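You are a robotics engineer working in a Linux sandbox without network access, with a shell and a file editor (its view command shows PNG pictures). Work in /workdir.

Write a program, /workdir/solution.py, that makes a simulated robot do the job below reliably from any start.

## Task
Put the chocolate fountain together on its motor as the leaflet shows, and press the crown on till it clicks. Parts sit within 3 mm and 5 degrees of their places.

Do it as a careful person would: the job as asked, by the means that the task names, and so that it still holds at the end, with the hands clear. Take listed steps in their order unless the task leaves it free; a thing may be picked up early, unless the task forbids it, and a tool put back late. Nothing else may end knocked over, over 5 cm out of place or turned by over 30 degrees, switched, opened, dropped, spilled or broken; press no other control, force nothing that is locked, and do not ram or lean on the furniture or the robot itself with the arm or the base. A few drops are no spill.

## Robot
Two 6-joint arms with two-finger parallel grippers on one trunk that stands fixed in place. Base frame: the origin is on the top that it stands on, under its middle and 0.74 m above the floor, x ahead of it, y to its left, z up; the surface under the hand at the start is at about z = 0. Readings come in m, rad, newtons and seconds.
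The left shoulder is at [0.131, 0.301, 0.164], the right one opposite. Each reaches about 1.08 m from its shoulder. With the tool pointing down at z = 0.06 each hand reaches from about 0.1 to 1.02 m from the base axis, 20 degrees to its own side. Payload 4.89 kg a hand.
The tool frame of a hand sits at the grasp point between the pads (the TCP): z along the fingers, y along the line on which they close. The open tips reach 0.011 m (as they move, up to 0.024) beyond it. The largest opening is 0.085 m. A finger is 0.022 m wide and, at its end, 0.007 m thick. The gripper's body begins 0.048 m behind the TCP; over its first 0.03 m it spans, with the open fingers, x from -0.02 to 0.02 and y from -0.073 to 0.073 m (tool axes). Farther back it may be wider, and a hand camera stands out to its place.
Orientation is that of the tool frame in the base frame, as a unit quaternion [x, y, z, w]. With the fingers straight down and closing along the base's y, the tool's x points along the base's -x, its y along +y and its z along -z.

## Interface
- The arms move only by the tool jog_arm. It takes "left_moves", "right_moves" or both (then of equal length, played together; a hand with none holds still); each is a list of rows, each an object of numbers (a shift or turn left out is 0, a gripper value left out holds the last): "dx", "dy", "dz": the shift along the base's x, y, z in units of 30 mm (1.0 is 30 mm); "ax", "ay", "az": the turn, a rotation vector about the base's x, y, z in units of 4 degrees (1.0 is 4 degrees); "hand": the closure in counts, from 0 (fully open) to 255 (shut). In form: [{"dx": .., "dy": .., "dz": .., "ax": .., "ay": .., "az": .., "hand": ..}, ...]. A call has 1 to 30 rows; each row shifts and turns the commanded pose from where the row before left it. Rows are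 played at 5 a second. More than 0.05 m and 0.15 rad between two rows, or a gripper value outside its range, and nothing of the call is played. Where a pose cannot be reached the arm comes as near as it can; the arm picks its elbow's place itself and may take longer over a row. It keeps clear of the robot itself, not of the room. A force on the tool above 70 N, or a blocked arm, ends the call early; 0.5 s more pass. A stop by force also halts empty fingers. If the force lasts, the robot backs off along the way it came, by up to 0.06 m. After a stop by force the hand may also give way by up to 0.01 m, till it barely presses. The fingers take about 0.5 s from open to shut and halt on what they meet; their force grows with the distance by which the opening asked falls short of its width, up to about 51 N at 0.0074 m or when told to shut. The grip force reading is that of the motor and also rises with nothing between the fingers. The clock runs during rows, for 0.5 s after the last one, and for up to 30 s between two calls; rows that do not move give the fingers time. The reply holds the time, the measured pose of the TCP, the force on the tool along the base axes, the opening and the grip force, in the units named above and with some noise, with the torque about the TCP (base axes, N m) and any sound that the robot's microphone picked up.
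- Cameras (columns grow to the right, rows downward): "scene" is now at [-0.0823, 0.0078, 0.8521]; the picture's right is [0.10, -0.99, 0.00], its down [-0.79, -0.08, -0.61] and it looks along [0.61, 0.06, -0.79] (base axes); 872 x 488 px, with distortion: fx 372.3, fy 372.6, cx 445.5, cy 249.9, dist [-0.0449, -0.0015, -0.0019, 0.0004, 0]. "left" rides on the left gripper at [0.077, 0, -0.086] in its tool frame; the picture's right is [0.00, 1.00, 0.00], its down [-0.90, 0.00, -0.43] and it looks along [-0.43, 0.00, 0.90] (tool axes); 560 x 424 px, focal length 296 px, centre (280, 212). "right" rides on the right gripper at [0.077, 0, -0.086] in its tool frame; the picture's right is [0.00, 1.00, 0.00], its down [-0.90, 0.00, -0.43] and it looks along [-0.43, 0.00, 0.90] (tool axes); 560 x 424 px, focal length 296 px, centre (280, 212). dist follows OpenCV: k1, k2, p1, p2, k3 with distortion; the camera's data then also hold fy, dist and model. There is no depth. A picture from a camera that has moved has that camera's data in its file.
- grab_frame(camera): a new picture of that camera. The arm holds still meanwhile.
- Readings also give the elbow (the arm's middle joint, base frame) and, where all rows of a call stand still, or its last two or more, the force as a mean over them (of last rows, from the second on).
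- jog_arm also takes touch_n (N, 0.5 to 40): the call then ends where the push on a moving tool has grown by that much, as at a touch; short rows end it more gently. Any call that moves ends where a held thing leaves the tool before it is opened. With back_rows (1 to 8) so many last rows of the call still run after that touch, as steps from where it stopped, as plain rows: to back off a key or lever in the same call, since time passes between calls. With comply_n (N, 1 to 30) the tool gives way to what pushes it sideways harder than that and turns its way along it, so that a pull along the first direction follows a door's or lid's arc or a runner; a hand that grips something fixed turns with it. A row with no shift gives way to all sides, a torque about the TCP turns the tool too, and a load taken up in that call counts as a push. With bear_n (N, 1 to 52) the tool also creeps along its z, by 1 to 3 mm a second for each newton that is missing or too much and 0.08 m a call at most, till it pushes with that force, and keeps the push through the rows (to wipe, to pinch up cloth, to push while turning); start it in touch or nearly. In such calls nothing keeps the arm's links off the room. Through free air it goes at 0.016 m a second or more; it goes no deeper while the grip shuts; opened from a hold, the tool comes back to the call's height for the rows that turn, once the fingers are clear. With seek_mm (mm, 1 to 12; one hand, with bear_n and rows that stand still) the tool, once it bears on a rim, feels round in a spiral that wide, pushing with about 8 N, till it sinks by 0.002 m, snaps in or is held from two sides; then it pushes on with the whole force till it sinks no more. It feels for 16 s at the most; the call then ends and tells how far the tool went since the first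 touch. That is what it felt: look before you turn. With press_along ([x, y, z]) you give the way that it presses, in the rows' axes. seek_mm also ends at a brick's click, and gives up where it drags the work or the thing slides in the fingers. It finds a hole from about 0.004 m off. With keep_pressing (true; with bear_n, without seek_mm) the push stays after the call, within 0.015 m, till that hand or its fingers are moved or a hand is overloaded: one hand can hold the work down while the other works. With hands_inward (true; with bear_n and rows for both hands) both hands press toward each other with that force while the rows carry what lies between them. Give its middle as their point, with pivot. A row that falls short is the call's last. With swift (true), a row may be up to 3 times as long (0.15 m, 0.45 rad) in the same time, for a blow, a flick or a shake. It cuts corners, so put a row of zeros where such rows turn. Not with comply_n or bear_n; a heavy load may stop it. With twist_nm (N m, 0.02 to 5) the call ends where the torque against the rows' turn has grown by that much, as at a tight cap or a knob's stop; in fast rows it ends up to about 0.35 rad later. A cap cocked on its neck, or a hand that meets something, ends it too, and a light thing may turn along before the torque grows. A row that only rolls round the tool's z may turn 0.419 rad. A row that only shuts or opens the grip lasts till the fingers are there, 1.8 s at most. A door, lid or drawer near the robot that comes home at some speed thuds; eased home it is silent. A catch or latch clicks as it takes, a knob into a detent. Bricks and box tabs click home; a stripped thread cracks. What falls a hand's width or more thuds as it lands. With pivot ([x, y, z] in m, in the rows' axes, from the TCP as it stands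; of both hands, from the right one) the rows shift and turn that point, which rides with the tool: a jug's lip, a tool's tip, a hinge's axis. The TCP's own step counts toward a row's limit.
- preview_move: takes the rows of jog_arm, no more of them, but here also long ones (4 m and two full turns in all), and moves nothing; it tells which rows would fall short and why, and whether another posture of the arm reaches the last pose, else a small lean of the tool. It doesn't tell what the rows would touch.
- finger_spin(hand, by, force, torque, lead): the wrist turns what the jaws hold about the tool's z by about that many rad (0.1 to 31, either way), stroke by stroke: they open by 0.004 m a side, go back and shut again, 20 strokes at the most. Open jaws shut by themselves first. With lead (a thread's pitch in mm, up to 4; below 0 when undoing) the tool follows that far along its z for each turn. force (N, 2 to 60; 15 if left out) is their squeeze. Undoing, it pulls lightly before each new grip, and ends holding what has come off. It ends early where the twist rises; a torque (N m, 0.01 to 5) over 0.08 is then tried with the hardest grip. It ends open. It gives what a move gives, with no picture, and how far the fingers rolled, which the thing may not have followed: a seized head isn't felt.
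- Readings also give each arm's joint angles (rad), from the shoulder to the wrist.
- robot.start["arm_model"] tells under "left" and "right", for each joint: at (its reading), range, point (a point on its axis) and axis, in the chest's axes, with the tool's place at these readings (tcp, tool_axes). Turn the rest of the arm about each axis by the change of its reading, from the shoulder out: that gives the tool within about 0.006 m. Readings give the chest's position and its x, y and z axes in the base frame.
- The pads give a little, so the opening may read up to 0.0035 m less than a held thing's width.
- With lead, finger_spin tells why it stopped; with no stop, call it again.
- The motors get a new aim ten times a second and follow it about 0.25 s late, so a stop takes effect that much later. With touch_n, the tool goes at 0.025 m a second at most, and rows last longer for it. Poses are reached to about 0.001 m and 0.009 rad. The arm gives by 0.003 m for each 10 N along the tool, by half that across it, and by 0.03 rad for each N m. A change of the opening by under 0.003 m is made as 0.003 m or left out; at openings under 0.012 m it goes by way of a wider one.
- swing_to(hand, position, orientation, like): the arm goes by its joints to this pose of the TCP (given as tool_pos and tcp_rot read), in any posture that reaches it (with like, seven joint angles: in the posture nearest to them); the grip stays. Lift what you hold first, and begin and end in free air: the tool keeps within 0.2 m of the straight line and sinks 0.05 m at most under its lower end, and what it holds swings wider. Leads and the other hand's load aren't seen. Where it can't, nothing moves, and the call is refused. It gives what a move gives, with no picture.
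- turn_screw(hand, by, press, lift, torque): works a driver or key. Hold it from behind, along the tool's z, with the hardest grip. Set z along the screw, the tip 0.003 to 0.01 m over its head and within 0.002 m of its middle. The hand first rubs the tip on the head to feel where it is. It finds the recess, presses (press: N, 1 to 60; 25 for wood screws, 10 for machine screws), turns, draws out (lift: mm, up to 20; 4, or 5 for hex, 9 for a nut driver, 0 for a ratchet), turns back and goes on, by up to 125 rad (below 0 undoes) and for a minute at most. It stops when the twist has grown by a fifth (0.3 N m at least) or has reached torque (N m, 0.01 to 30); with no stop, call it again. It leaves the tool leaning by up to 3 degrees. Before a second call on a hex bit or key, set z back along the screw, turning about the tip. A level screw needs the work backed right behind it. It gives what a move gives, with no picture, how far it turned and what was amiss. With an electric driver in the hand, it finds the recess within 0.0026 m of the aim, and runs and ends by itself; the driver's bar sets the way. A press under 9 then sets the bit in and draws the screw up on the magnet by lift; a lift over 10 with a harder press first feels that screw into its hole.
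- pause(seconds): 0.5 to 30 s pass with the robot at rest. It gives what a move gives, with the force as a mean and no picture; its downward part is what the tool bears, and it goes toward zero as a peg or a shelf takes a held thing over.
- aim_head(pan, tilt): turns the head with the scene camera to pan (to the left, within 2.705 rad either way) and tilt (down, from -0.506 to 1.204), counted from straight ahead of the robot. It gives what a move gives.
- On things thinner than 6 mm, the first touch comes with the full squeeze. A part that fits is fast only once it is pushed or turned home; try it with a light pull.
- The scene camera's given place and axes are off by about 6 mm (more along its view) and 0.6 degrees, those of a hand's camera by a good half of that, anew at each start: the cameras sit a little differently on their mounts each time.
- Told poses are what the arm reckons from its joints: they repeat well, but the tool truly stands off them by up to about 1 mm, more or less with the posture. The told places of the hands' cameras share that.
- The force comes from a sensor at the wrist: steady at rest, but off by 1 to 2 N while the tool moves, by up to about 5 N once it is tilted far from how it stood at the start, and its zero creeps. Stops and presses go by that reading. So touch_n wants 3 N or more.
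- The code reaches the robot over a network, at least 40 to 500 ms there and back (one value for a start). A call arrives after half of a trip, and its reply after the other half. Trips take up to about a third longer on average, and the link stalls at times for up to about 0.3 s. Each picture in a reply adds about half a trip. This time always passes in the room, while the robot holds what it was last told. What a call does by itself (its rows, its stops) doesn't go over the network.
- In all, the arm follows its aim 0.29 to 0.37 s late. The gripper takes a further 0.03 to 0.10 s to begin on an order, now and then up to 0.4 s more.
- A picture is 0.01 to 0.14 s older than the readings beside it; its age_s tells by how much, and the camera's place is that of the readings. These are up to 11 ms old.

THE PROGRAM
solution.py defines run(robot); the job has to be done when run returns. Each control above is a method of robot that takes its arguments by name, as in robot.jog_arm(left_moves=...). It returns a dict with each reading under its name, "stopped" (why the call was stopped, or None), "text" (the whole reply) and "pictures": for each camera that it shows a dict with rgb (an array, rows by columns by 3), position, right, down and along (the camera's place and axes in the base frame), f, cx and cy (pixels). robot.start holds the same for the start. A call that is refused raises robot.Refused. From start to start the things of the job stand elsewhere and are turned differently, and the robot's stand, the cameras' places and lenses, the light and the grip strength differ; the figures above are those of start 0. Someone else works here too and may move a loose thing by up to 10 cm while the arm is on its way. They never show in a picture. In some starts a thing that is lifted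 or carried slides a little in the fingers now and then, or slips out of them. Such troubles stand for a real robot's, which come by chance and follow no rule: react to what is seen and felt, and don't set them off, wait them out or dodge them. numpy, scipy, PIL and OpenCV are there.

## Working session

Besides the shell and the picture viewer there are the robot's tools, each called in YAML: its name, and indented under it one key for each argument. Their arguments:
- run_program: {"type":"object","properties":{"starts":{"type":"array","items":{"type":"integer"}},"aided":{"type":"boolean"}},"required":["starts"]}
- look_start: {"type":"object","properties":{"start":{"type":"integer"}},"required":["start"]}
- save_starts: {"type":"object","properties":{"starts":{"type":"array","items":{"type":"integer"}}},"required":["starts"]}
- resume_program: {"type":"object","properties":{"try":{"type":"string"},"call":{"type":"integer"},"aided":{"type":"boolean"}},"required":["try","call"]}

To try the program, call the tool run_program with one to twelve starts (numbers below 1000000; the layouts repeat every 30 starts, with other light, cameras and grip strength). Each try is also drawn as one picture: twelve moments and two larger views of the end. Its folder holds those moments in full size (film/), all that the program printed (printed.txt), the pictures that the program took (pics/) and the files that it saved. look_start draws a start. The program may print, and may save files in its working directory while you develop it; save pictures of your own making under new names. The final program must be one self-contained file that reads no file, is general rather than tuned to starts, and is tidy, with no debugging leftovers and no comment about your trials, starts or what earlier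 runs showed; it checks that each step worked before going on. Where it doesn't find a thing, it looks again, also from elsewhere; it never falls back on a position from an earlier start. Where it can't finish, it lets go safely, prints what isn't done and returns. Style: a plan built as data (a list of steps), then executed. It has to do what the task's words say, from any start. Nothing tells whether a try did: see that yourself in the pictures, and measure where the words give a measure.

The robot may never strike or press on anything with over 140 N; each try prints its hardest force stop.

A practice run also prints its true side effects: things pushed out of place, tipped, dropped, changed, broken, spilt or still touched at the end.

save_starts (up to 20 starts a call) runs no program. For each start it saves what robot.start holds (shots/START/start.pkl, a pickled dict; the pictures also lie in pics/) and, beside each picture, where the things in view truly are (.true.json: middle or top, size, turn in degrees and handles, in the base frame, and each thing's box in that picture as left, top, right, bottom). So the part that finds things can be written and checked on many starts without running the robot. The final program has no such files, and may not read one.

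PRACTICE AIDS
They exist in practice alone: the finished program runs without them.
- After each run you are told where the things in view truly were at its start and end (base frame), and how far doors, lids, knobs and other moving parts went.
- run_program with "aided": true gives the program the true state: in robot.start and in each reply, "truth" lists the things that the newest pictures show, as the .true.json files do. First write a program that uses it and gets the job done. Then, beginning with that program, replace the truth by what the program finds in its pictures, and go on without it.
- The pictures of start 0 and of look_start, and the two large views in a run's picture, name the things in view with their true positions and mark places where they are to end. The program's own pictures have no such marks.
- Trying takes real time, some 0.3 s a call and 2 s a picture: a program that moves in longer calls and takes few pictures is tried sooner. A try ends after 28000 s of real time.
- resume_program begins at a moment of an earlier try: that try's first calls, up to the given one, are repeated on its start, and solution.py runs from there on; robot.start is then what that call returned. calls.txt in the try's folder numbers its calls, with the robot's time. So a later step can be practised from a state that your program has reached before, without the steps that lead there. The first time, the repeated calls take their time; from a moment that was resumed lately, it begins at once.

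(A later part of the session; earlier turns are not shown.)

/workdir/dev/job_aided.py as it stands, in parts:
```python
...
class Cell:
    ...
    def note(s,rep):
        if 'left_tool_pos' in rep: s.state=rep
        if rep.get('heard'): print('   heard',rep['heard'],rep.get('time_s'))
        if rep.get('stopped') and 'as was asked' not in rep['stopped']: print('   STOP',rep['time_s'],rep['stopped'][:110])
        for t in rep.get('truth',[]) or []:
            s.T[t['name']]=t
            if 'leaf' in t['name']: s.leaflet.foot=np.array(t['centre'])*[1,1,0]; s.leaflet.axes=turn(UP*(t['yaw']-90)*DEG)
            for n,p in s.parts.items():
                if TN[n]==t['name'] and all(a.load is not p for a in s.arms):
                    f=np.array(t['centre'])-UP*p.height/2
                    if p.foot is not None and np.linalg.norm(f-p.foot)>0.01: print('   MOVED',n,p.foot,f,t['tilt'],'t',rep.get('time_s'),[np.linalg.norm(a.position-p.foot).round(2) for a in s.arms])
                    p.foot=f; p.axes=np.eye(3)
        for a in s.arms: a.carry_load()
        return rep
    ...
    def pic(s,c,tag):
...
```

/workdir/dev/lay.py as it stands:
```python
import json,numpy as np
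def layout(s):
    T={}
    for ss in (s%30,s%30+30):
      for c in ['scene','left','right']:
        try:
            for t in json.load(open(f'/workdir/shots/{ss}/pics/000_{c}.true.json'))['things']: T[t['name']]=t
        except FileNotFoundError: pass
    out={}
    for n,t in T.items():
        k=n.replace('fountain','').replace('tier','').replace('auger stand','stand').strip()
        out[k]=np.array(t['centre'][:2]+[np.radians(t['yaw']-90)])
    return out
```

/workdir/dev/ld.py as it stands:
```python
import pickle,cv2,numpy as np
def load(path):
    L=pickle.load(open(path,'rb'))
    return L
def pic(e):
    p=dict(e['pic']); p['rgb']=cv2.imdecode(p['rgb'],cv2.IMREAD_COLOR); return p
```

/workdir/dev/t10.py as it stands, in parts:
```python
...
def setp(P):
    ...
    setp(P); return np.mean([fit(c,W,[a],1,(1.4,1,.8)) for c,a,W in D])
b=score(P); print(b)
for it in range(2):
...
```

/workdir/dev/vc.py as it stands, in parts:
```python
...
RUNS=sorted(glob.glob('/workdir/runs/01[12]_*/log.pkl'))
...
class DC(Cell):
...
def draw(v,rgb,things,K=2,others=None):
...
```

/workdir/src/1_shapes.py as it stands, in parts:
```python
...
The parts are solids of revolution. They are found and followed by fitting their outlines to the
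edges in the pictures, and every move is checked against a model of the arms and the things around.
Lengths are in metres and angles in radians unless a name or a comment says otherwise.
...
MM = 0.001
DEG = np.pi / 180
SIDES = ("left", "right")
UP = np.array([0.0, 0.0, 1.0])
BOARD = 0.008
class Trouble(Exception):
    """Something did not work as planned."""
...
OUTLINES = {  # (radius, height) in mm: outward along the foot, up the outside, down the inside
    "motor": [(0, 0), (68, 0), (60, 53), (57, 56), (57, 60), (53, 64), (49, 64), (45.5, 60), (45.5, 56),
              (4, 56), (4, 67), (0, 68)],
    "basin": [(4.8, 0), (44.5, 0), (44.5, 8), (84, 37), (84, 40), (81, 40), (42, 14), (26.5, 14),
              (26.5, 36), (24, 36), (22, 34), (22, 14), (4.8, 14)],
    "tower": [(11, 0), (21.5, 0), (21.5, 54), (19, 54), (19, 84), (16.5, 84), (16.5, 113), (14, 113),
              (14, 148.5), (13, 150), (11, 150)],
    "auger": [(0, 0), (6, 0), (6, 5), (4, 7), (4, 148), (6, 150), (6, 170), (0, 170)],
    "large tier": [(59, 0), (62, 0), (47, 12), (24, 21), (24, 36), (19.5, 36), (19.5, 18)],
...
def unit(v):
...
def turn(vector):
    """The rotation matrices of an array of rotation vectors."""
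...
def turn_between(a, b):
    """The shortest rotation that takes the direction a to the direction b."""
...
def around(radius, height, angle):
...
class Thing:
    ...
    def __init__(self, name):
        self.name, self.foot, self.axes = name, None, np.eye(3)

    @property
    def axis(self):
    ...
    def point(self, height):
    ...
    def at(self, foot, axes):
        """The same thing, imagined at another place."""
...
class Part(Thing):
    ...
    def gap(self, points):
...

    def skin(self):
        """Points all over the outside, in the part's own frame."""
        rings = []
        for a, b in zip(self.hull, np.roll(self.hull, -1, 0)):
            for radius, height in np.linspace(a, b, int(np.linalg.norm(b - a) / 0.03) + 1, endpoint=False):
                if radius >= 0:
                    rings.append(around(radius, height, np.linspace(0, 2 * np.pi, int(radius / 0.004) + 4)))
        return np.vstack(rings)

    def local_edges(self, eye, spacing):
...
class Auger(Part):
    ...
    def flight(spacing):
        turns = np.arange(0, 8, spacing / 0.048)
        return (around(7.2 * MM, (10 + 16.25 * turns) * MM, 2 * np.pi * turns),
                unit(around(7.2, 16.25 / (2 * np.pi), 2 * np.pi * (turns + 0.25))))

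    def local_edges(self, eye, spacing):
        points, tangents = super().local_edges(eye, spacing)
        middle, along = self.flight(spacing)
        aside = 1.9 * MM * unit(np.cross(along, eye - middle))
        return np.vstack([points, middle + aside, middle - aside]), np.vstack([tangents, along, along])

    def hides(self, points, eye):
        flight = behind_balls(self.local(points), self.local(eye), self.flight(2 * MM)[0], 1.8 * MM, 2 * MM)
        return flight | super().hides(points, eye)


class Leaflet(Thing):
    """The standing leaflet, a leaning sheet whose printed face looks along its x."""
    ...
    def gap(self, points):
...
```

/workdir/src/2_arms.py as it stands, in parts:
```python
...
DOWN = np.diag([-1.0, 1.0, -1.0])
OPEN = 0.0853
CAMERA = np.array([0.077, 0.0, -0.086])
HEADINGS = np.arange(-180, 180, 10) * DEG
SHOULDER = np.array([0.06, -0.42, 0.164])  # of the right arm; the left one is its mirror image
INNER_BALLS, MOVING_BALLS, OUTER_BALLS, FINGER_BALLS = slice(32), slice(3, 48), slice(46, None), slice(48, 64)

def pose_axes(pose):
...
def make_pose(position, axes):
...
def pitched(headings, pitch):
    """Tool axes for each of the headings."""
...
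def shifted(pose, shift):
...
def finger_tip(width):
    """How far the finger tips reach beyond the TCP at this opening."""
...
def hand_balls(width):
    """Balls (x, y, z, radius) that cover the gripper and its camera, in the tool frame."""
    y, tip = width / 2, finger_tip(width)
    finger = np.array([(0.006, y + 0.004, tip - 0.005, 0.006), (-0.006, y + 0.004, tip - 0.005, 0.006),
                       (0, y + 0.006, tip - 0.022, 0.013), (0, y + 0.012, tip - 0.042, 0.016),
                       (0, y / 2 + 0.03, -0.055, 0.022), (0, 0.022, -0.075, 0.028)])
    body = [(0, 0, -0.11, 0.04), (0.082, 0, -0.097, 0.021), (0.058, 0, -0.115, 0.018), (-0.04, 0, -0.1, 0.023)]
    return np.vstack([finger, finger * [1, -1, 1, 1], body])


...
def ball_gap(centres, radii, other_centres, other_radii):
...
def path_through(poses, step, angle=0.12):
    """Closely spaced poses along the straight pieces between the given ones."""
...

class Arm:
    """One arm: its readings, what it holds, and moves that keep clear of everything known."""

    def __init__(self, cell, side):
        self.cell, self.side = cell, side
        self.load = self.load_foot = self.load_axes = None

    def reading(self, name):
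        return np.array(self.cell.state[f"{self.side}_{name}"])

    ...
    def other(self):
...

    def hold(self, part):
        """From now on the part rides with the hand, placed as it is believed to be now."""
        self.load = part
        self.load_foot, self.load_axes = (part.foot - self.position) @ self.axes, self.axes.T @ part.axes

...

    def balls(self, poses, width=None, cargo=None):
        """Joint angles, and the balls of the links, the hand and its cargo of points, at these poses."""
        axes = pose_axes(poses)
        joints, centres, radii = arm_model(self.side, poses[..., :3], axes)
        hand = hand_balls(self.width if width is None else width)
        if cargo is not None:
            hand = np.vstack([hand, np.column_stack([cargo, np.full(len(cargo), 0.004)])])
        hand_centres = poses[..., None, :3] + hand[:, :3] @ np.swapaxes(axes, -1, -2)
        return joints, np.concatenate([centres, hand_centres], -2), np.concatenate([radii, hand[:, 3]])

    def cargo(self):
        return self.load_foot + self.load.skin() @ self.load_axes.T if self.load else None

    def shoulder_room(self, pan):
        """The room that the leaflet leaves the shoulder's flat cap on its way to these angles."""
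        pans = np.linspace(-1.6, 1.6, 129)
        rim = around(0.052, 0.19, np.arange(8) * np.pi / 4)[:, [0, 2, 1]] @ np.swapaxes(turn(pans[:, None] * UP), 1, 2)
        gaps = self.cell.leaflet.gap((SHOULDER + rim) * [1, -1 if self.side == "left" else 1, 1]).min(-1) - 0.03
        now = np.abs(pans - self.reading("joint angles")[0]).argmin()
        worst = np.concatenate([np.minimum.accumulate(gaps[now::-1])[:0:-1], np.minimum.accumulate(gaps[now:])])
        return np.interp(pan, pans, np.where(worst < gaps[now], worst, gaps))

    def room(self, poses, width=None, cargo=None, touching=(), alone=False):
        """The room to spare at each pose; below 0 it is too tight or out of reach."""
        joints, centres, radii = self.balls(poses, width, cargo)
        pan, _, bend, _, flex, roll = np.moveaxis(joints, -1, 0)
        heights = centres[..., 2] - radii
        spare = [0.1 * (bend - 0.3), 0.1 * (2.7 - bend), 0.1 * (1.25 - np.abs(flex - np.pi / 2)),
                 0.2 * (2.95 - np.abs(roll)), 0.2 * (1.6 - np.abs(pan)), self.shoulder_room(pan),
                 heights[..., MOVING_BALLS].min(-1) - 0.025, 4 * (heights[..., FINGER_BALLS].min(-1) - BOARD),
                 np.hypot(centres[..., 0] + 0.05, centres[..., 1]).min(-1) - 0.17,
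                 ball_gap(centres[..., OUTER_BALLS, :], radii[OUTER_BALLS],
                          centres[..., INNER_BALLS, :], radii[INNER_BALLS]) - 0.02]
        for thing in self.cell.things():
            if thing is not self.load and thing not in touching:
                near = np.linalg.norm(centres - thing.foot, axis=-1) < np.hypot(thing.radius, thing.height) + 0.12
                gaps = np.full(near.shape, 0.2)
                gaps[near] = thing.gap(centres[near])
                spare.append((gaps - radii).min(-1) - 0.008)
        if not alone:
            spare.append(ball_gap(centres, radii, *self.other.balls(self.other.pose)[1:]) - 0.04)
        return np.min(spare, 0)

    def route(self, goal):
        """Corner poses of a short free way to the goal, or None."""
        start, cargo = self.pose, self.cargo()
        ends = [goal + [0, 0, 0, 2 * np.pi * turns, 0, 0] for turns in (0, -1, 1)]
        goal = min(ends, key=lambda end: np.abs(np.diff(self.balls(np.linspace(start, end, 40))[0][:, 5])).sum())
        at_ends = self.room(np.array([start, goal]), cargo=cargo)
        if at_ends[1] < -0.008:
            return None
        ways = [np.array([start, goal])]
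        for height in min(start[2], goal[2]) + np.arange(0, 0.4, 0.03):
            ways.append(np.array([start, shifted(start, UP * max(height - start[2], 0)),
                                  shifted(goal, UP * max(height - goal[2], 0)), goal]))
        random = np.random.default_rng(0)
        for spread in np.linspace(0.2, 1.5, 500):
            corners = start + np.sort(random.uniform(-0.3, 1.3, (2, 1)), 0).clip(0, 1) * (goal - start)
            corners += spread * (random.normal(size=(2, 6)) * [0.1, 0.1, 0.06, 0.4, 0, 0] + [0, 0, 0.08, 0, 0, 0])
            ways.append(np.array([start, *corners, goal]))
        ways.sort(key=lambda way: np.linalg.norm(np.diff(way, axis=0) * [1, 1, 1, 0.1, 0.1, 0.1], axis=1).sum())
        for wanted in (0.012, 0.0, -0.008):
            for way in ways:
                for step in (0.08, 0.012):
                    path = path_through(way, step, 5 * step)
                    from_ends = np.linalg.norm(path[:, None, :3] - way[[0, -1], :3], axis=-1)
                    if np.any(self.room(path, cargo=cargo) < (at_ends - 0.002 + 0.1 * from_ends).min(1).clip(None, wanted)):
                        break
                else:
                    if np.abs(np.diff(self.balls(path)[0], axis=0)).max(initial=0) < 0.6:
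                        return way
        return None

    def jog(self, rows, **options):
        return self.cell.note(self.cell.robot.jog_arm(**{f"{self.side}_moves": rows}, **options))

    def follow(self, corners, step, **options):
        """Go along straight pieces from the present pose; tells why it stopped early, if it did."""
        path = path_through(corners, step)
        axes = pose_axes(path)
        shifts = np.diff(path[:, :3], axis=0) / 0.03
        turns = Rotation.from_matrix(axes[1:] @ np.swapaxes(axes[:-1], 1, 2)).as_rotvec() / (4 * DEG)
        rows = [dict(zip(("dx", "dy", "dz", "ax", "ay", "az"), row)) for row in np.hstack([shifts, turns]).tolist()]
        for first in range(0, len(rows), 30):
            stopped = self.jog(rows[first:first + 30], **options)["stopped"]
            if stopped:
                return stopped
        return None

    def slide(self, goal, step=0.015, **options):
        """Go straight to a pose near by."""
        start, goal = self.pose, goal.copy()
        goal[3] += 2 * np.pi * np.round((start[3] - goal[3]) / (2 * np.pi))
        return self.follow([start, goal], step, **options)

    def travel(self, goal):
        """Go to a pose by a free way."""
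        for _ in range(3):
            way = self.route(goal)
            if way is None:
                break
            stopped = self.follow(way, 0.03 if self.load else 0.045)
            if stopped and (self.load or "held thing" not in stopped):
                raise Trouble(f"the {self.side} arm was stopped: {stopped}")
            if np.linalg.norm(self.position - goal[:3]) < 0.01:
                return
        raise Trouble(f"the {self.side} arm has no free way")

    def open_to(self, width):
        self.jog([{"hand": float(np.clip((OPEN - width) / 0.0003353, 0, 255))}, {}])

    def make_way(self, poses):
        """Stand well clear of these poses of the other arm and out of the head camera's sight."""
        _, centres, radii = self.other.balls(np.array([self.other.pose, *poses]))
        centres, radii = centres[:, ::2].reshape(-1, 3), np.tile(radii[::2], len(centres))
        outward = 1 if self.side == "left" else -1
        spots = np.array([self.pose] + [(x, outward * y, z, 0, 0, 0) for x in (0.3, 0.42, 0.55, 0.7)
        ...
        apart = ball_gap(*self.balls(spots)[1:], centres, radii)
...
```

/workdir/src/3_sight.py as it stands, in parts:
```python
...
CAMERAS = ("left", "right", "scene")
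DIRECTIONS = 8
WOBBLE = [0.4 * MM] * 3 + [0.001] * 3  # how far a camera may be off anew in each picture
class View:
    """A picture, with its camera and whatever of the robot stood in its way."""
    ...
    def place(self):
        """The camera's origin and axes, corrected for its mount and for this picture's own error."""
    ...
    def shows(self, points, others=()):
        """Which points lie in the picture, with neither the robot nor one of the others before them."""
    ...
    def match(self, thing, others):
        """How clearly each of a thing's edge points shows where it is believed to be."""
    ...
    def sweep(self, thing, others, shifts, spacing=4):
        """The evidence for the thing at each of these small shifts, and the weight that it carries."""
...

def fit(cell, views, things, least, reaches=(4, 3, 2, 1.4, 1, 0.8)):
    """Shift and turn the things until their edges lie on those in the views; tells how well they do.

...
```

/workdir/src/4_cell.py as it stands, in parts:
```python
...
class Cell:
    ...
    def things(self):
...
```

```bash
cd /workdir && sed -i "s/^P=dict(.*/P={'R': 7.0, 'w': 2.3, 'pitch': 16.17, 'z0': 10, 'n': 8, 'rh': 6.4, 'zh': 151, 'rs': 4.8, 'zs': 150}/; s/^b=score(P); print(b)/setp(P); [fit(c,W,[a],0) for c,a,W in D]; [c.unsettle(a,[.004,.004,.001,.05,.05,.05]) for c,a,W in D]; b=score(P); print(b)/" dev/t10.py && cat >> dev/t10.py <<'E'
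setp(P); ims=[]
for (c,a,W),r in list(zip(D,RUNS))[:3]:
    fit(c,W,[a],0); L=load(r); E=[e for e in L if e['tag'] in('auger pre','auger at') and e['cam']!='scene'][-2:]
    ims.append(draw(W[0],pic(E[0])['rgb'],[a],4,c.things())[0:960,940:1300]); print([round(float(v.match(a,c.things()).mean()),2) for v in W],(a.point(.17)-np.array(E[0]['T']['fountain auger']['centre'])-UP*.085)*1e3,E[0]['T']['fountain auger'])
cv2.imwrite('/tmp/a.png',np.hstack(ims)[...,::-1])
E
time python dev/t10.py
```

```text
0.48 0.41 0.4 0.46 0.43 0.41 0.47 0.38 0.47 0.49 0.5174631300988566
0.525 {'R': 6.8, 'w': 2.3, 'pitch': 16.17, 'z0': 10, 'n': 8, 'rh': 6.4, 'zh': 151, 'rs': 4.6, 'zs': 150}
0.525 {'R': 6.8, 'w': 2.3, 'pitch': 16.17, 'z0': 10, 'n': 8, 'rh': 6.4, 'zh': 151, 'rs': 4.6, 'zs': 150}
[0.56, 0.54] [-2.19 -0.4  -0.53] {'name': 'fountain auger', 'centre': [0.622, -0.4, 0.097], 'size': [0.019, 0.019, 0.17], 'yaw': 91.0, 'tilt': 0, 'foot_top_z': [0.012, 0.182]}
[0.46, 0.48] [ 0.21  1.65 -0.14] {'name': 'fountain auger', 'centre': [0.61, -0.328, 0.097], 'size': [0.019, 0.019, 0.17], 'yaw': 89.0, 'tilt': 0, 'foot_top_z': [0.012, 0.182]}
[0.49, 0.51] [-2.91  2.27  0.51] {'name': 'fountain auger', 'centre': [0.625, -0.36, 0.097], 'size': [0.019, 0.019, 0.17], 'yaw': 90.0, 'tilt': 0, 'foot_top_z': [0.012, 0.182]}
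real	0m38.350s
user	0m38.929s
sys	0m0.339s
```

View /tmp/a.png

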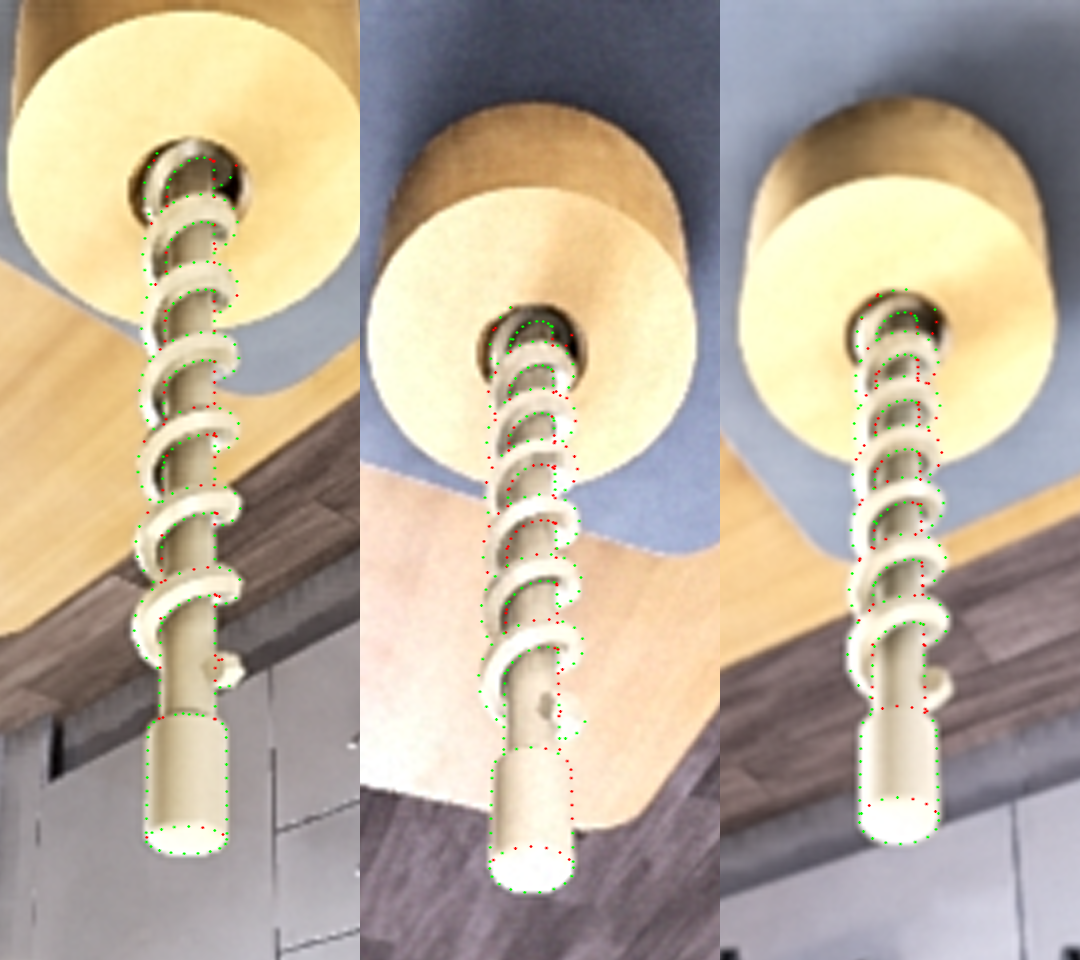

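```bash
cd /workdir && python - <<'E'
s=open('src/1_shapes.py').read()
s=s.replace('''"auger": [(0, 0), (6, 0), (6, 5), (4, 7), (4, 148), (6, 150), (6, 170), (0, 170)],''','''"auger": [(0, 0), (6.4, 0), (6.4, 5), (4.6, 6), (4.6, 150), (6.4, 151), (6.4, 170), (0, 170)],''')
s=s.replace('around(7.2 * MM, (10 + 16.25 * turns) * MM','around(7 * MM, (10 + 16.2 * turns) * MM').replace('around(7.2, 16.25 / (2','around(7, 16.2 / (2').replace('aside = 1.9 * MM','aside = 2.3 * MM').replace('1.8 * MM, 2 * MM)','2.1 * MM, 2.5 * MM)')
s=s.replace('''        self.name, self.foot, self.axes = name, None, np.eye(3)
''','''        self.name, self.foot, self.axes = name, None, np.eye(3)
        self.last_place = None
''')
s=s.replace('''    def skin(self):
        """Points all over the outside, in the part's own frame."""''','''    def skin(self, foot, axes):
        """Points all over the outside, were the part at this place."""''').replace('''        return np.vstack(rings)
''','''        return foot + np.vstack(rings) @ axes.T

    def span(self):
        """The heights of the part's lowest and highest points."""
        heights = self.foot[2] + self.hull @ (np.hypot(*self.axis[:2]), self.axis[2])
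        return heights.min(), heights.max()
''')
open('src/1_shapes.py','w').write(s)

s=open('src/2_arms.py').read()
s=s.replace('''class Arm:
''','''@dataclass
class Hold:
    """How a part lies in a hand: its foot and axes in the tool frame, and the opening that it takes."""
    foot: np.ndarray
    axes: np.ndarray
    width: float

    def poses(self, foot, axes):
        """The poses, from all round the part's axis, that go with this place of the part."""
        tool = axes @ turn(HEADINGS[:, None] * UP) @ self.axes.T
        return make_pose(foot - tool @ self.foot, tool)

    def nearest(self, foot, axis, pose):
        """The pose that goes with this foot and axis of the part and is turned least from the given one."""
        tool = pose_axes(pose)
        tool = turn_between(tool @ self.axes[:, 2], axis) @ tool
        return make_pose(foot - tool @ self.foot, tool)


class Arm:
''')
s=s.replace("self.load = self.load_foot = self.load_axes = None","self.load = self.hold = self.origin = None")
i,j=s.index('    def hold(self, part):'),s.index('    def balls(self')
s=s[:i]+'''    def attach(self, part, width):
        """From now on the part rides with the hand, placed as it is believed to be now."""
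        self.load, self.hold = part, Hold((part.foot - self.position) @ self.axes, self.axes.T @ part.axes, width)

    def carry_load(self):
        if self.load:
            self.load.foot, self.load.axes = self.position + self.axes @ self.hold.foot, self.axes @ self.hold.axes

'''+s[j:]
s=s.replace("return self.load_foot + self.load.skin() @ self.load_axes.T if self.load else None","return self.load.skin(self.hold.foot, self.hold.axes) if self.load else None")
s=s.replace('''        pans = np.linspace(-1.6, 1.6, 129)
''','''        if self.cell.leaflet.foot is None:
            return 0.02 - np.abs(pan - self.reading("joint angles")[0])
        pans = np.linspace(-1.6, 1.6, 129)
''')
i,j=s.index('    def room(self'),s.index('    def route(self')
s=s[:i]+'''    def room(self, poses, width=None, cargo=None, touching=(), alone=False):
        """The room to spare at each pose, below 0 if too tight or out of reach; fingers may be touching things."""
        joints, centres, radii = self.balls(poses, width, cargo)
        pan, _, bend, _, flex, roll = np.moveaxis(joints, -1, 0)
        heights = centres[..., 2] - radii
        floor = np.clip(min([thing.span()[0] for thing in touching], default=BOARD), 0, BOARD)
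        spare = [0.1 * (bend - 0.3), 0.1 * (2.7 - bend), 0.1 * (1.25 - np.abs(flex - np.pi / 2)),
                 0.2 * (2.95 - np.abs(roll)), 0.2 * (1.6 - np.abs(pan)), self.shoulder_room(pan),
                 heights[..., LINK_BALLS].min(-1) - 0.025, 4 * (heights[..., HAND_BALLS].min(-1) - floor),
                 np.hypot(centres[..., 0] + 0.05, centres[..., 1]).min(-1) - 0.17,
                 ball_gap(centres[..., OUTER_BALLS, :], radii[OUTER_BALLS],
                          centres[..., INNER_BALLS, :], radii[INNER_BALLS]) - 0.02]
        for thing in self.cell.things():
            if thing is not self.load:
                near = np.linalg.norm(centres - thing.foot, axis=-1) < np.hypot(thing.radius, thing.height) + 0.12
                gaps = np.full(near.shape, 0.2)
                gaps[near] = thing.gap(centres[near])
                gaps -= radii
                spare.append(4 * np.delete(gaps, FINGER_BALLS, -1).min(-1) if thing in touching else gaps.min(-1) - 0.008)
        if not alone:
            spare.append(ball_gap(centres, radii, *self.other.balls(self.other.pose, cargo=self.other.cargo())[1:]) - 0.04)
        return np.min(spare, 0)

'''+s[j:]
s=s.replace('''INNER_BALLS, MOVING_BALLS, OUTER_BALLS, FINGER_BALLS = slice(32), slice(3, 48), slice(46, None), slice(48, 64)''','''INNER_BALLS, LINK_BALLS, OUTER_BALLS = slice(32), slice(3, 48), slice(46, None)
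HAND_BALLS, FINGER_BALLS = slice(48, None), slice(48, 56)''')
s=s.replace('''    finger = np.array([(0.006, y + 0.004, tip - 0.005, 0.006), (-0.006, y + 0.004, tip - 0.005, 0.006),
                       (0, y + 0.006, tip - 0.022, 0.013), (0, y + 0.012, tip - 0.042, 0.016),
                       (0, y / 2 + 0.03, -0.055, 0.022), (0, 0.022, -0.075, 0.028)])
    body = [(0, 0, -0.11, 0.04), (0.082, 0, -0.097, 0.021), (0.058, 0, -0.115, 0.018), (-0.04, 0, -0.1, 0.023)]
    return np.vstack([finger, finger * [1, -1, 1, 1], body])''','''    half = np.array([(0.006, y + 0.004, tip - 0.005, 0.006), (-0.006, y + 0.004, tip - 0.005, 0.006),
                     (0, y + 0.006, tip - 0.022, 0.013), (0, y + 0.012, tip - 0.042, 0.016),
                     (0, y / 2 + 0.03, -0.055, 0.022), (0, 0.022, -0.075, 0.028)])
    body = [(0, 0, -0.11, 0.04), (0.082, 0, -0.097, 0.021), (0.058, 0, -0.115, 0.018), (-0.04, 0, -0.1, 0.023)]
    return np.vstack([np.stack([half, half * [1, -1, 1, 1]], 1).reshape(-1, 4), body])''')
i,j=s.index('    def jog(self'),s.index('    def make_way(self')
s=s[:i]+'''    def jog(self, rows, **options):
        """Play rows; tells whether they ended early. A hard stop or a lost load is trouble."""
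        stopped = self.cell.note(self.cell.robot.jog_arm(**{f"{self.side}_moves": rows}, **options))["stopped"]
        if self.dropped():
            raise Trouble(f"the {self.load.name} slipped out of the fingers")
        if stopped and "as was asked" not in stopped and "held thing" not in stopped:
            raise Trouble(f"the {self.side} arm was stopped: {stopped}")
        return stopped

    def dropped(self):
        return self.load is not None and self.width < self.hold.width - 0.006

    def follow(self, corners, step, **options):
        """Go along straight pieces from the present pose; tells why it stopped early, if it did."""
        path = path_through(corners, step)
        axes = pose_axes(path)
        shifts = np.diff(path[:, :3], axis=0) / 0.03
        turns = Rotation.from_matrix(axes[1:] @ np.swapaxes(axes[:-1], 1, 2)).as_rotvec() / (4 * DEG)
        rows = [dict(zip(("dx", "dy", "dz", "ax", "ay", "az"), row)) for row in np.hstack([shifts, turns]).tolist()]
        for first in range(0, len(rows), 30):
            if stopped := self.jog(rows[first:first + 30], **options):
                return stopped
        return ""

    def slide(self, goal, step=0.015, **options):
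        """Go straight to a pose near by; tells whether a touch ended the move."""
        for _ in range(3):
            start, goal = self.pose, goal.copy()
            goal[3] += 2 * np.pi * np.round((start[3] - goal[3]) / (2 * np.pi))
            stopped = self.follow([start, goal], step, **options)
            if "held thing" not in stopped:
                return bool(stopped)
        raise Trouble(f"the {self.side} arm was stopped: {stopped}")

    def travel(self, goal):
        """Go to a pose by a free way."""
        for _ in range(3):
            way = self.route(goal)
            if way is None:
                break
            self.follow(way, 0.03 if self.load else 0.045)
            if np.linalg.norm(self.position - goal[:3]) < 0.01:
                return
        raise Trouble(f"the {self.side} arm has no free way")

    def open_to(self, width):
        self.jog([{"hand": float(np.clip((OPEN - width) / 0.0003353, 0, 255))}, {}])

    def let_go(self):
        """Open the fingers and back away from what they held."""
        self.load = None
        self.open_to(self.hold.width + 0.02)
        self.retreat(-0.07 * self.axes[:, 2])

    def retreat(self, shift):
        """Go as much of a straight way as the room allows."""
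        path = path_through([self.pose, shifted(self.pose, shift)], 0.01)
        close = [part for part in self.cell.parts.values() if part.foot is not None and part.gap(self.position) < 0.03]
        room = self.room(path, touching=close)
        self.slide(path[np.sum(np.minimum.accumulate(room) > min(room[0], 0) - 0.008) - 1], 0.01)

    def look_at(self, target, distance, heading):
        """A picture of a point from about this distance and heading, or None if the arm can't get there."""
        axes = np.concatenate([pitched(HEADINGS, pitch * DEG) for pitch in (0, -20, 25, 50)])
        poses = make_pose(target - axes @ (CAMERA + distance * np.array([-0.237, 0, 0.972])), axes)
        room = self.room(poses, alone=True)
        merit = 40 * room.clip(None, 0.012) + 0.2 * np.cos(poses[:, 3] - heading) - 0.1 * np.abs(poses[:, 5])
        for best in np.argsort(-merit)[:4]:
            if room[best] > 0:
                self.other.make_way([poses[best]])
                if self.route(poses[best]) is not None:
                    self.travel(poses[best])
                    return self.cell.view(self.side)
        return None

'''+s[j:]
open('src/2_arms.py','w').write(s)
E
cat > src/4_cell.py <<'E'
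# ---------------------------------------------------------------------------------------------
# What is known of the table, and how it is kept up to date

TABLE = np.array([(0.02, -0.66), (0.86, 0.66)])  # the corners of the area that is searched
SURE = 0.42  # the match above which a thing counts as found
STILL_THERE = 0.33  # the match above which it counts as seen where it was expected
STANDING = [0.01, 0.01, 0.2 * MM, 0.001, 0.001, 0.001]  # spreads of a place: x, y, z and the turns about them
LYING = [0.01, 0.01, 0.5 * MM, 0.005, 0.005, 0.1]
ANYHOW = [0.004, 0.004, 0.003, 0.05, 0.05, 0.05]
SEATED = [0.7 * MM, 0.7 * MM, 0.3 * MM, 0.002, 0.002, 0.002]
NUDGED = [0.2 * MM, 0.2 * MM, 0.05 * MM, 0.0003, 0.0003, 0.0003]
HELD = [1 * MM, 0.2 * MM, 0.5 * MM, 0.005, 0.02, 0.005]  # across the pads, between them, along the part
SLID = [4 * MM, 0.3 * MM, 4 * MM, 0.005, 0.08, 0.005]


def grid(reach, step, first=(1, 0, 0), second=(0, 1, 0)):
    """Shifts that fill a square, spanned by two directions."""
    a, b = np.meshgrid(*[np.arange(-round(reach / step), round(reach / step) + 1) * step] * 2, indexing="ij")
    return a.reshape(-1, 1) * first + b.reshape(-1, 1) * second


def lying(part, support):
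    """The ways (axes, height of the foot) in which a part can lie on its side."""
    if part.height < part.radius:
        return []
    start, end = next((a, b) for a, b in zip(part.hull, np.roll(part.hull, -1, 0)) if a[1] <= part.height / 2 < b[1])
    outward, upward = unit((end - start)[::-1] * [1, -1])
    axes = turn([0, np.arccos(-upward), 0])
    return [(turn(heading * UP) @ axes, support + start @ (outward, upward))
            for heading in np.arange(0, 2 * np.pi, 0.012 / max(part.height, 0.06))]


class Cell:
    """The robot's state and the believed places of all things, with their uncertainty."""

    def __init__(self, robot):
        self.robot, self.state, self.sounds = robot, robot.start, []
        self.arms = [Arm(self, side) for side in SIDES]
        self.parts = {name: (Auger if name == "auger" else Part)(name) for name in OUTLINES}
        self.leaflet = Leaflet("leaflet")
        self.stack = [self.parts["motor"]]
        self.names = [*CAMERAS, "leaflet", *self.parts]
        self.mounts = {camera: np.zeros(6) for camera in CAMERAS}
        hand, head = [0.003, 0.003, 0.005] + [0.005] * 3, [0.006, 0.006, 0.012] + [0.01] * 3
        self.doubt = np.diag(np.concatenate([hand, hand, head] + [STANDING] * (len(self.parts) + 1)) ** 2)

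    def things(self):
        return [thing for thing in (self.leaflet, *self.parts.values()) if thing.foot is not None]

    def missing(self):
        return [thing for thing in (self.leaflet, *self.parts.values()) if thing.foot is None]

    def lose(self, thing):
        thing.last_place, thing.foot = (thing.foot, thing.axes), None
        if thing in self.stack:
            del self.stack[max(self.stack.index(thing), 1):]

    def note(self, reply):
        if "left_tool_pos" in reply:
            self.state = reply
        if reply.get("heard"):
            self.sounds.append(str(reply["heard"]))
        for arm in self.arms:
            arm.carry_load()
        return reply

    def view(self, camera):
        return View(self, camera, self.note(self.robot.grab_frame(camera=camera))["pictures"][camera])

    def slot(self, name):
        return 6 * self.names.index(name) + np.arange(6)

    def unsettle(self, thing, spreads, axes=np.eye(3), pivot=None):
        """Start the doubt about a thing's place afresh: spreads along some axes, turning about a pivot."""
        slot, frame = self.slot(thing.name), np.kron(np.eye(2), axes)
        if pivot is not None:
            frame[:3, 3:] = np.cross(axes.T, thing.foot - pivot).T
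        self.doubt[slot] = self.doubt[:, slot] = 0
        self.doubt[np.ix_(slot, slot)] = frame * np.square(spreads) @ frame.T
        if isinstance(thing, Auger):
            self.doubt[np.ix_(slot[3:], slot[3:])] += 0.1 * np.outer(thing.axis, thing.axis)

    def match(self, things, views):
        """How well things show at their believed places, and by how many points."""
        merits = np.concatenate([view.match(thing, self.things()) for view in views for thing in things])
        return merits.sum() / (len(merits) + 10), len(merits)

    def evidence(self, things, views, shifts, slack=0):
        """The evidence of all views for things at each shift; on a grid they may disagree by some steps."""
        total, weight = np.zeros(len(shifts)), 60
        for view in views:
            for thing in things:
                scores, count = view.sweep(thing, self.things(), shifts)
                if slack:
                    side, spread = round(len(shifts) ** 0.5), 1 + 2 * slack * (3 if view.hand is None else 1)
                    scores = cv2.dilate(np.float32(scores).reshape(side, side), np.ones((spread, spread))).ravel()
                total, weight = total + count * scores, weight + count
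        return total / weight

    def snap(self, thing, views, guesses, shifts):
        """Put the thing at the best of the guesses (foot, axes), each tried at all the shifts."""
        scores = np.array([self.evidence([thing.at(*guess)], views, shifts) for guess in guesses])
        guess, shift = np.unravel_index((scores - 0.5 * np.linalg.norm(shifts, axis=1)).argmax(), scores.shape)
        thing.foot, thing.axes = guesses[guess][0] + shifts[shift], guesses[guess][1]

    def spun(self, thing):
        """Guesses for a thing at its place, turned about its own axis where that makes a difference."""
        spins = np.arange(12 if isinstance(thing, Auger) else 1) * np.pi / 6
        return [(thing.foot, thing.axes @ turn(spin * UP)) for spin in spins]

    def scan(self, thing, views, rests, area=TABLE, slack=0):
        """The most likely guesses (foot, axes) for a thing that rests somewhere in the area."""
        tile = 0.07 if len(rests) < 3 else 0.14
        shifts, found = grid(tile / 2 + 0.004, 0.003), []
        for x in np.arange(area[0, 0] + tile / 2, area[1, 0] + tile / 2, tile):
            for y in np.arange(area[0, 1] + tile / 2, area[1, 1] + tile / 2, tile):
                middles = shifts + (x, y, 0.03)
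                free = np.all([other.gap(middles) > 0.004 for other in self.things()], 0)
                useful = [view for view in views if view.shows(middles[::37]).any()]
                best = []
                for axes, height in rests if useful else ():
                    foot = np.array([x, y, height]) - thing.height / 2 * axes[:, 2] * [1, 1, 0]
                    scores = self.evidence([thing.at(foot, axes)], useful, shifts, slack) * free
                    best.append((scores.max(), foot + shifts[scores.argmax()], axes))
                found += sorted(best, key=lambda guess: -guess[0])[:3]
        return [guess[1:] for guess in sorted(found, key=lambda guess: -guess[0])[:6]]

    def choose(self, thing, views, guesses, spreads, least=SURE, reach=0.009, reaches=REACHES):
        """Fit the thing from each guess and keep the best, if it is good enough; tells whether it was."""
        tried = []
        for thing.foot, thing.axes in guesses:
            self.unsettle(thing, spreads)
            self.snap(thing, views, self.spun(thing), grid(reach, 1.5 * MM))
            tried.append((fit(self, views, [thing], 1, reaches), thing.foot, thing.axes))
        match, thing.foot, thing.axes = max(tried, key=lambda trial: trial[0], default=(0, None, None))
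        if match > least:
            self.unsettle(thing, spreads)
            fit(self, views, [thing], 0, reaches)
        else:
            thing.foot = None
        return match > least

    def confirm(self, things, views):
        """Bring the places of things that stand together up to date; if they aren't there, they are lost."""
        slots = np.array([self.slot(thing.name) for thing in things])
        for own, spread in zip(slots.T, (1.5 * MM, 1.5 * MM, 0.3 * MM)):
            self.doubt[np.ix_(own, own)] += spread ** 2
        self.doubt[slots, slots] += np.square(NUDGED)
        if self.match(things, views)[1] < 40:
            return
        shifts = grid(0.012, MM)
        shift = shifts[(self.evidence(things, views, shifts) - 3 * np.linalg.norm(shifts, axis=1)).argmax()]
        for thing in things:
            thing.foot = thing.foot + shift
        if fit(self, views, things, STILL_THERE) <= STILL_THERE:
            for thing in things:
                self.lose(thing)
            raise Trouble(f"the {things[0].name} is not where it was")

    def confirm_load(self, arm, view):
        """See how the part lies in the fingers now; it may have slid or swung between the pads."""
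        part, closing = arm.load, arm.axes[:, 1]
        pivot = arm.position + arm.axes[:, 2] * (finger_tip(arm.width) - PAD)
        across = unit(np.cross(closing, part.axis))
        frame = np.column_stack([across, closing, np.cross(across, closing)])
        swings = [turn(angle * DEG * closing) for angle in range(-42, 43, 3)]
        guesses = [(pivot + swing @ (part.foot - pivot), swing @ part.axes) for swing in swings]
        tried = []
        for spreads, bonus in ((HELD, 0.04), (SLID, 0)):
            if spreads is SLID:
                self.snap(part, [view], guesses, grid(0.018, MM, frame[:, 0], frame[:, 2]))
                self.snap(part, [view], self.spun(part), np.zeros((1, 3)))
            self.unsettle(part, spreads, frame, pivot)
            tried.append((fit(self, [view], [part], 1) + bonus, part.foot, part.axes, spreads))
        _, part.foot, part.axes, spreads = max(tried, key=lambda trial: trial[0])
        self.unsettle(part, spreads, frame, pivot)
        if fit(self, [view], [part], STILL_THERE) <= STILL_THERE:
            arm.carry_load()
            raise Trouble(f"the {part.name} does not show in the fingers")
        arm.attach(part, arm.hold.width)


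E
sed -i 's/^def fit(cell, views, things, least, reaches=(4, 3, 2, 1.4, 1, 0.8)):/def fit(cell, views, things, least, reaches=REACHES):/; s/^DIRECTIONS = 8$/DIRECTIONS = 8\nREACHES = (4, 3, 2, 1.4, 1, 0.8)  # how many pixels off an edge is looked for, from round to round/' src/3_sight.py
sed -i 's/^OPEN = 0.0853$/OPEN = 0.0853\nPAD = 0.008  # how far behind the finger tips a part is gripped/' src/2_arms.py
cat > dev/t7.py <<'E'
from vc import *
from lay import layout
for s in map(int,sys.argv[1:]):
    st=pickle.load(open(f'shots/{s}/start.pkl','rb')); c=DC(st); t=time.time()
    V=[View(c,k,st['pictures'][k]) for k in ('scene',)]; l=layout(s).get('leaflet',np.zeros(3))
    rests=[(turn(h*UP),0.0) for h in np.arange(0,360,5)*DEG]
    G=c.scan(c.leaflet,V,rests,np.array([(0.05,-0.55),(0.6,0.55)]),1); out=[]
    for g in G:
        f=c.leaflet; f.foot,f.axes=g; c.unsettle(f,[.01,.01,.001,.002,.002,.05]); m=fit(c,V,[f],1,(8,6,5,4,3,2,1.4,1,.8))
        out.append(f"{m:.2f}/{np.linalg.norm(g[0][:2]-l[:2])*1e3:.0f}")
    print(s,*out,round(time.time()-t,1),flush=True)
E
(python dev/t7.py 1 10 20 23 24 0 2 3 > /tmp/a.txt &  python dev/t7.py 4 5 6 7 8 9 26 27 > /tmp/b.txt; wait); cat /tmp/a.txt /tmp/b.txt
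```

```text
1 0.52/20 0.51/59 0.39/335 0.35/24 0.36/28 0.39/261 8.2
10 0.48/21 0.79/16 0.32/107 0.36/58 0.43/406 0.43/265 8.1
20 0.77/26 0.44/30 0.36/117 0.42/118 0.35/14 0.48/223 8.5
23 0.58/293 0.63/300 0.48/383 0.54/15 0.47/344 0.50/10 8.8
24 0.39/54 0.35/152 0.44/156 0.37/39 0.84/12 0.45/420 9.0
0 0.78/12 0.43/50 0.48/115 0.43/109 0.55/160 0.44/180 8.9
2 0.79/25 0.49/102 0.56/169 0.49/60 0.53/121 0.49/180 8.8
3 0.83/18 0.83/13 0.37/324 0.83/14 0.56/25 0.49/416 9.1
4 0.82/23 0.56/119 0.52/174 0.82/26 0.47/150 0.69/168 9.1
5 0.83/13 0.62/115 0.83/13 0.77/154 0.52/235 0.43/72 7.9
6 0.78/16 0.78/17 0.53/42 0.44/84 0.55/166 0.56/135 9.0
7 0.82/28 0.41/289 0.52/129 0.72/40 0.41/133 0.82/32 8.3
8 0.75/21 0.35/131 0.55/155 0.68/172 0.66/130 0.42/137 7.9
9 0.76/21 0.59/28 0.43/101 0.48/120 0.34/47 0.34/46 8.7
26 0.80/445 0.50/390 0.34/522 0.49/561 0.33/339 0.23/576 8.8
27 0.76/179 0.53/214 0.47/171 0.38/256 0.45/497 0.48/592 8.4
```

```bash
cd /workdir && cat > dev/t8.py <<'E'
from vc import *
from lay import layout
KEY={'large tier':'large','medium tier':'medium','small tier':'small','auger':'stand'}
for s in map(int,sys.argv[1:]):
    st=pickle.load(open(f'shots/{s}/start.pkl','rb')); c=DC(st); t=time.time(); l=layout(s)
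    V=[View(c,k,st['pictures'][k]) for k in CAMERAS]; out=[]
    for k,n in enumerate(('motor','basin','stand','large tier','leaflet','medium tier','small tier','tower','crown','auger')):
        p=c.all[n]; sl=int(k<2); sp=STANDING
        if n=='leaflet': G=c.scan(p,V,[(turn(h*UP),0.0) for h in np.arange(0,360,3)*DEG],np.array([(0.05,-0.55),(0.6,0.55)])); sp=LYING
        elif n=='auger' and c.parts['stand'].foot is not None: G=[(c.parts['stand'].point(.004),np.eye(3))]
        else: G=c.scan(p,V,[(np.eye(3),BOARD)],slack=sl)
        M=[]; f0=fit
        def fit(*a): 
            m=f0(*a); M.append((m,a[2][0].foot)); return m
        ok=c.choose(p,V,G,sp,reaches=(6,5)*sl+REACHES); fit=f0
        tr=l.get(KEY.get(n,n),np.zeros(3))[:2]
        good=max([m for m,f in M if np.linalg.norm(f[:2]-tr)<.03],default=0); bad=max([m for m,f in M if np.linalg.norm(f[:2]-tr)>.03],default=0)
        out.append(f"{n[:3]} {good*100:.0f}/{bad*100:.0f}"+('' if ok and np.linalg.norm(p.foot[:2]-tr)<.012 else '!!'))
    print(s,round(time.time()-t),' '.join(out),flush=True)
E
export OMP_NUM_THREADS=1; (python dev/t8.py 1 10 20 23 24 0 2 3 11 12 13 14 > /tmp/a.txt &  python dev/t8.py 4 5 6 7 8 9 26 27 15 16 17 18 > /tmp/b.txt; wait); cat /tmp/a.txt /tmp/b.txt
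```

```text
1 40 mot 0/0 bas 0/0 sta 0/0 lar 0/0 lea 0/0 med 0/0 sma 0/0 tow 0/0 cro 0/0 aug 0/0
10 35 mot 0/0 bas 0/0 sta 0/0 lar 0/0 lea 0/0 med 0/0 sma 0/0 tow 0/0 cro 0/0 aug 0/0!!
20 42 mot 0/0 bas 0/0 sta 0/0 lar 0/0 lea 0/0 med 0/0 sma 0/0 tow 0/0 cro 0/0 aug 0/0
23 39 mot 0/0 bas 0/0 sta 0/0 lar 0/0 lea 0/0 med 0/0 sma 0/0 tow 0/0 cro 0/0 aug 0/0!!
24 38 mot 0/0 bas 0/0 sta 0/0 lar 0/0 lea 0/0 med 0/0 sma 0/0 tow 0/0!! cro 0/0 aug 0/0!!
0 34 mot 0/0 bas 0/0 sta 0/0 lar 0/0 lea 0/0 med 0/0 sma 0/0 tow 0/0 cro 0/0 aug 0/0
2 37 mot 0/0 bas 0/0 sta 0/0 lar 0/0 lea 0/0 med 0/0 sma 0/0 tow 0/0 cro 0/0 aug 0/0
3 32 mot 0/0 bas 0/0 sta 0/0 lar 0/0 lea 0/0 med 0/0 sma 0/0 tow 0/0 cro 0/0 aug 0/0
11 33 mot 0/0 bas 0/0 sta 0/0 lar 0/0 lea 0/0 med 0/0 sma 0/0 tow 0/0 cro 0/0 aug 0/0
12 33 mot 0/0 bas 0/0 sta 0/0 lar 0/0 lea 0/0 med 0/0 sma 0/0 tow 0/0 cro 0/0 aug 0/0
13 34 mot 0/0 bas 0/0 sta 0/0 lar 0/0 lea 0/0 med 0/0 sma 0/0 tow 0/0 cro 0/0 aug 0/0
14 31 mot 0/0 bas 0/0 sta 0/0 lar 0/0!! lea 0/0 med 0/0 sma 0/0 tow 0/0 cro 0/0 aug 0/0
4 42 mot 0/0 bas 0/0 sta 0/0 lar 0/0 lea 0/0 med 0/0 sma 0/0 tow 0/0 cro 0/0 aug 0/0
5 35 mot 0/0 bas 0/0 sta 0/0 lar 0/0 lea 0/0 med 0/0 sma 0/0 tow 0/0 cro 0/0 aug 0/0
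6 38 mot 0/0 bas 0/0 sta 0/0 lar 0/0 lea 0/0 med 0/0 sma 0/0 tow 0/0 cro 0/0 aug 0/0
7 36 mot 0/0 bas 0/0 sta 0/0 lar 0/0 lea 0/0 med 0/0 sma 0/0 tow 0/0 cro 0/0 aug 0/0
8 37 mot 0/0 bas 0/0 sta 0/0 lar 0/0 lea 0/0 med 0/0 sma 0/0 tow 0/0 cro 0/0 aug 0/0
9 32 mot 0/0 bas 0/0 sta 0/0 lar 0/0 lea 0/0 med 0/0 sma 0/0 tow 0/0 cro 0/0 aug 0/0
26 32 mot 0/0 bas 0/0 sta 0/0 lar 0/0 lea 0/0!! med 0/0 sma 0/0 tow 0/0 cro 0/0 aug 0/0!!
27 35 mot 0/0 bas 0/0 sta 0/0 lar 0/0 lea 0/0!! med 0/0 sma 0/0 tow 0/0 cro 0/0 aug 0/0
15 30 mot 0/0 bas 0/0 sta 0/0 lar 0/0 lea 0/0 med 0/0 sma 0/0 tow 0/0 cro 0/0 aug 0/0
16 37 mot 0/0 bas 0/0 sta 0/0 lar 0/0 lea 0/0 med 0/0 sma 0/0 tow 0/0 cro 0/0 aug 0/0
17 38 mot 0/0 bas 0/0 sta 0/0 lar 0/0 lea 0/0 med 0/0 sma 0/0 tow 0/0 cro 0/0 aug 0/0!!
18 38 mot 0/0 bas 0/0 sta 0/0!! lar 0/0 lea 0/0 med 0/0 sma 0/0 tow 0/0 cro 0/0 aug 0/0!!
```

```bash
cd /workdir && sed -i 's/^from vc import \*/from vc import *\nimport vc/; s/M=\[\]; f0=fit/M=[]; f0=vc.fit/; s/        def fit(\*a): /        def ff(*a):/; s/        ok=c.choose(p,V,G,sp,reaches=(6,5)\*sl+REACHES); fit=f0/        vc.fit=ff; ok=c.choose(p,V,G,sp,reaches=(6,5)*sl+REACHES); vc.fit=f0/' dev/t8.py && export OMP_NUM_THREADS=1; (python dev/t8.py 1 10 20 23 24 14 > /tmp/a.txt &  python dev/t8.py 4 6 8 26 17 18 > /tmp/b.txt; wait); cat /tmp/a.txt /tmp/b.txt
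```

```text
1 36 mot 62/19 bas 70/30 sta 71/28 lar 71/29 lea 82/57 med 68/28 sma 69/27 tow 59/27 cro 60/32 aug 51/0
10 31 mot 66/52 bas 65/21 sta 64/28 lar 69/25 lea 79/63 med 65/35 sma 61/27 tow 52/22 cro 66/20 aug 41/0!!
20 35 mot 57/43 bas 69/22 sta 71/31 lar 69/27 lea 76/53 med 62/32 sma 69/29 tow 55/27 cro 60/22 aug 49/0
23 34 mot 67/19 bas 67/23 sta 69/32 lar 59/25 lea 78/64 med 57/26 sma 54/25 tow 47/25 cro 56/23 aug 38/0!!
24 31 mot 56/29 bas 60/44 sta 67/27 lar 62/27 lea 83/53 med 62/29 sma 56/30 tow 40/27!! cro 69/26 aug 42/0!!
14 29 mot 65/30 bas 71/35 sta 72/37 lar 41/25!! lea 80/52 med 65/30 sma 63/35 tow 57/25 cro 61/41 aug 48/0
4 38 mot 67/19 bas 68/26 sta 72/29 lar 63/29 lea 81/63 med 64/34 sma 64/32 tow 52/20 cro 59/20 aug 49/0
6 31 mot 59/28 bas 56/43 sta 63/26 lar 63/25 lea 75/50 med 62/29 sma 56/31 tow 46/23 cro 58/28 aug 45/0
8 32 mot 60/35 bas 66/24 sta 70/29 lar 61/27 lea 71/50 med 52/30 sma 65/28 tow 56/29 cro 55/25 aug 46/0
26 31 mot 68/27 bas 68/50 sta 70/37 lar 55/31 lea 0/78!! med 59/32 sma 57/36 tow 60/26 cro 57/18 aug 41/0!!
17 36 mot 62/41 bas 60/48 sta 64/29 lar 66/27 lea 83/0 med 64/28 sma 63/31 tow 45/22 cro 67/25 aug 28/0!!
18 36 mot 71/32 bas 67/22 sta 0/69!! lar 67/28 lea 81/0 med 68/29 sma 66/28 tow 54/28 cro 70/25 aug 0/40!!
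```

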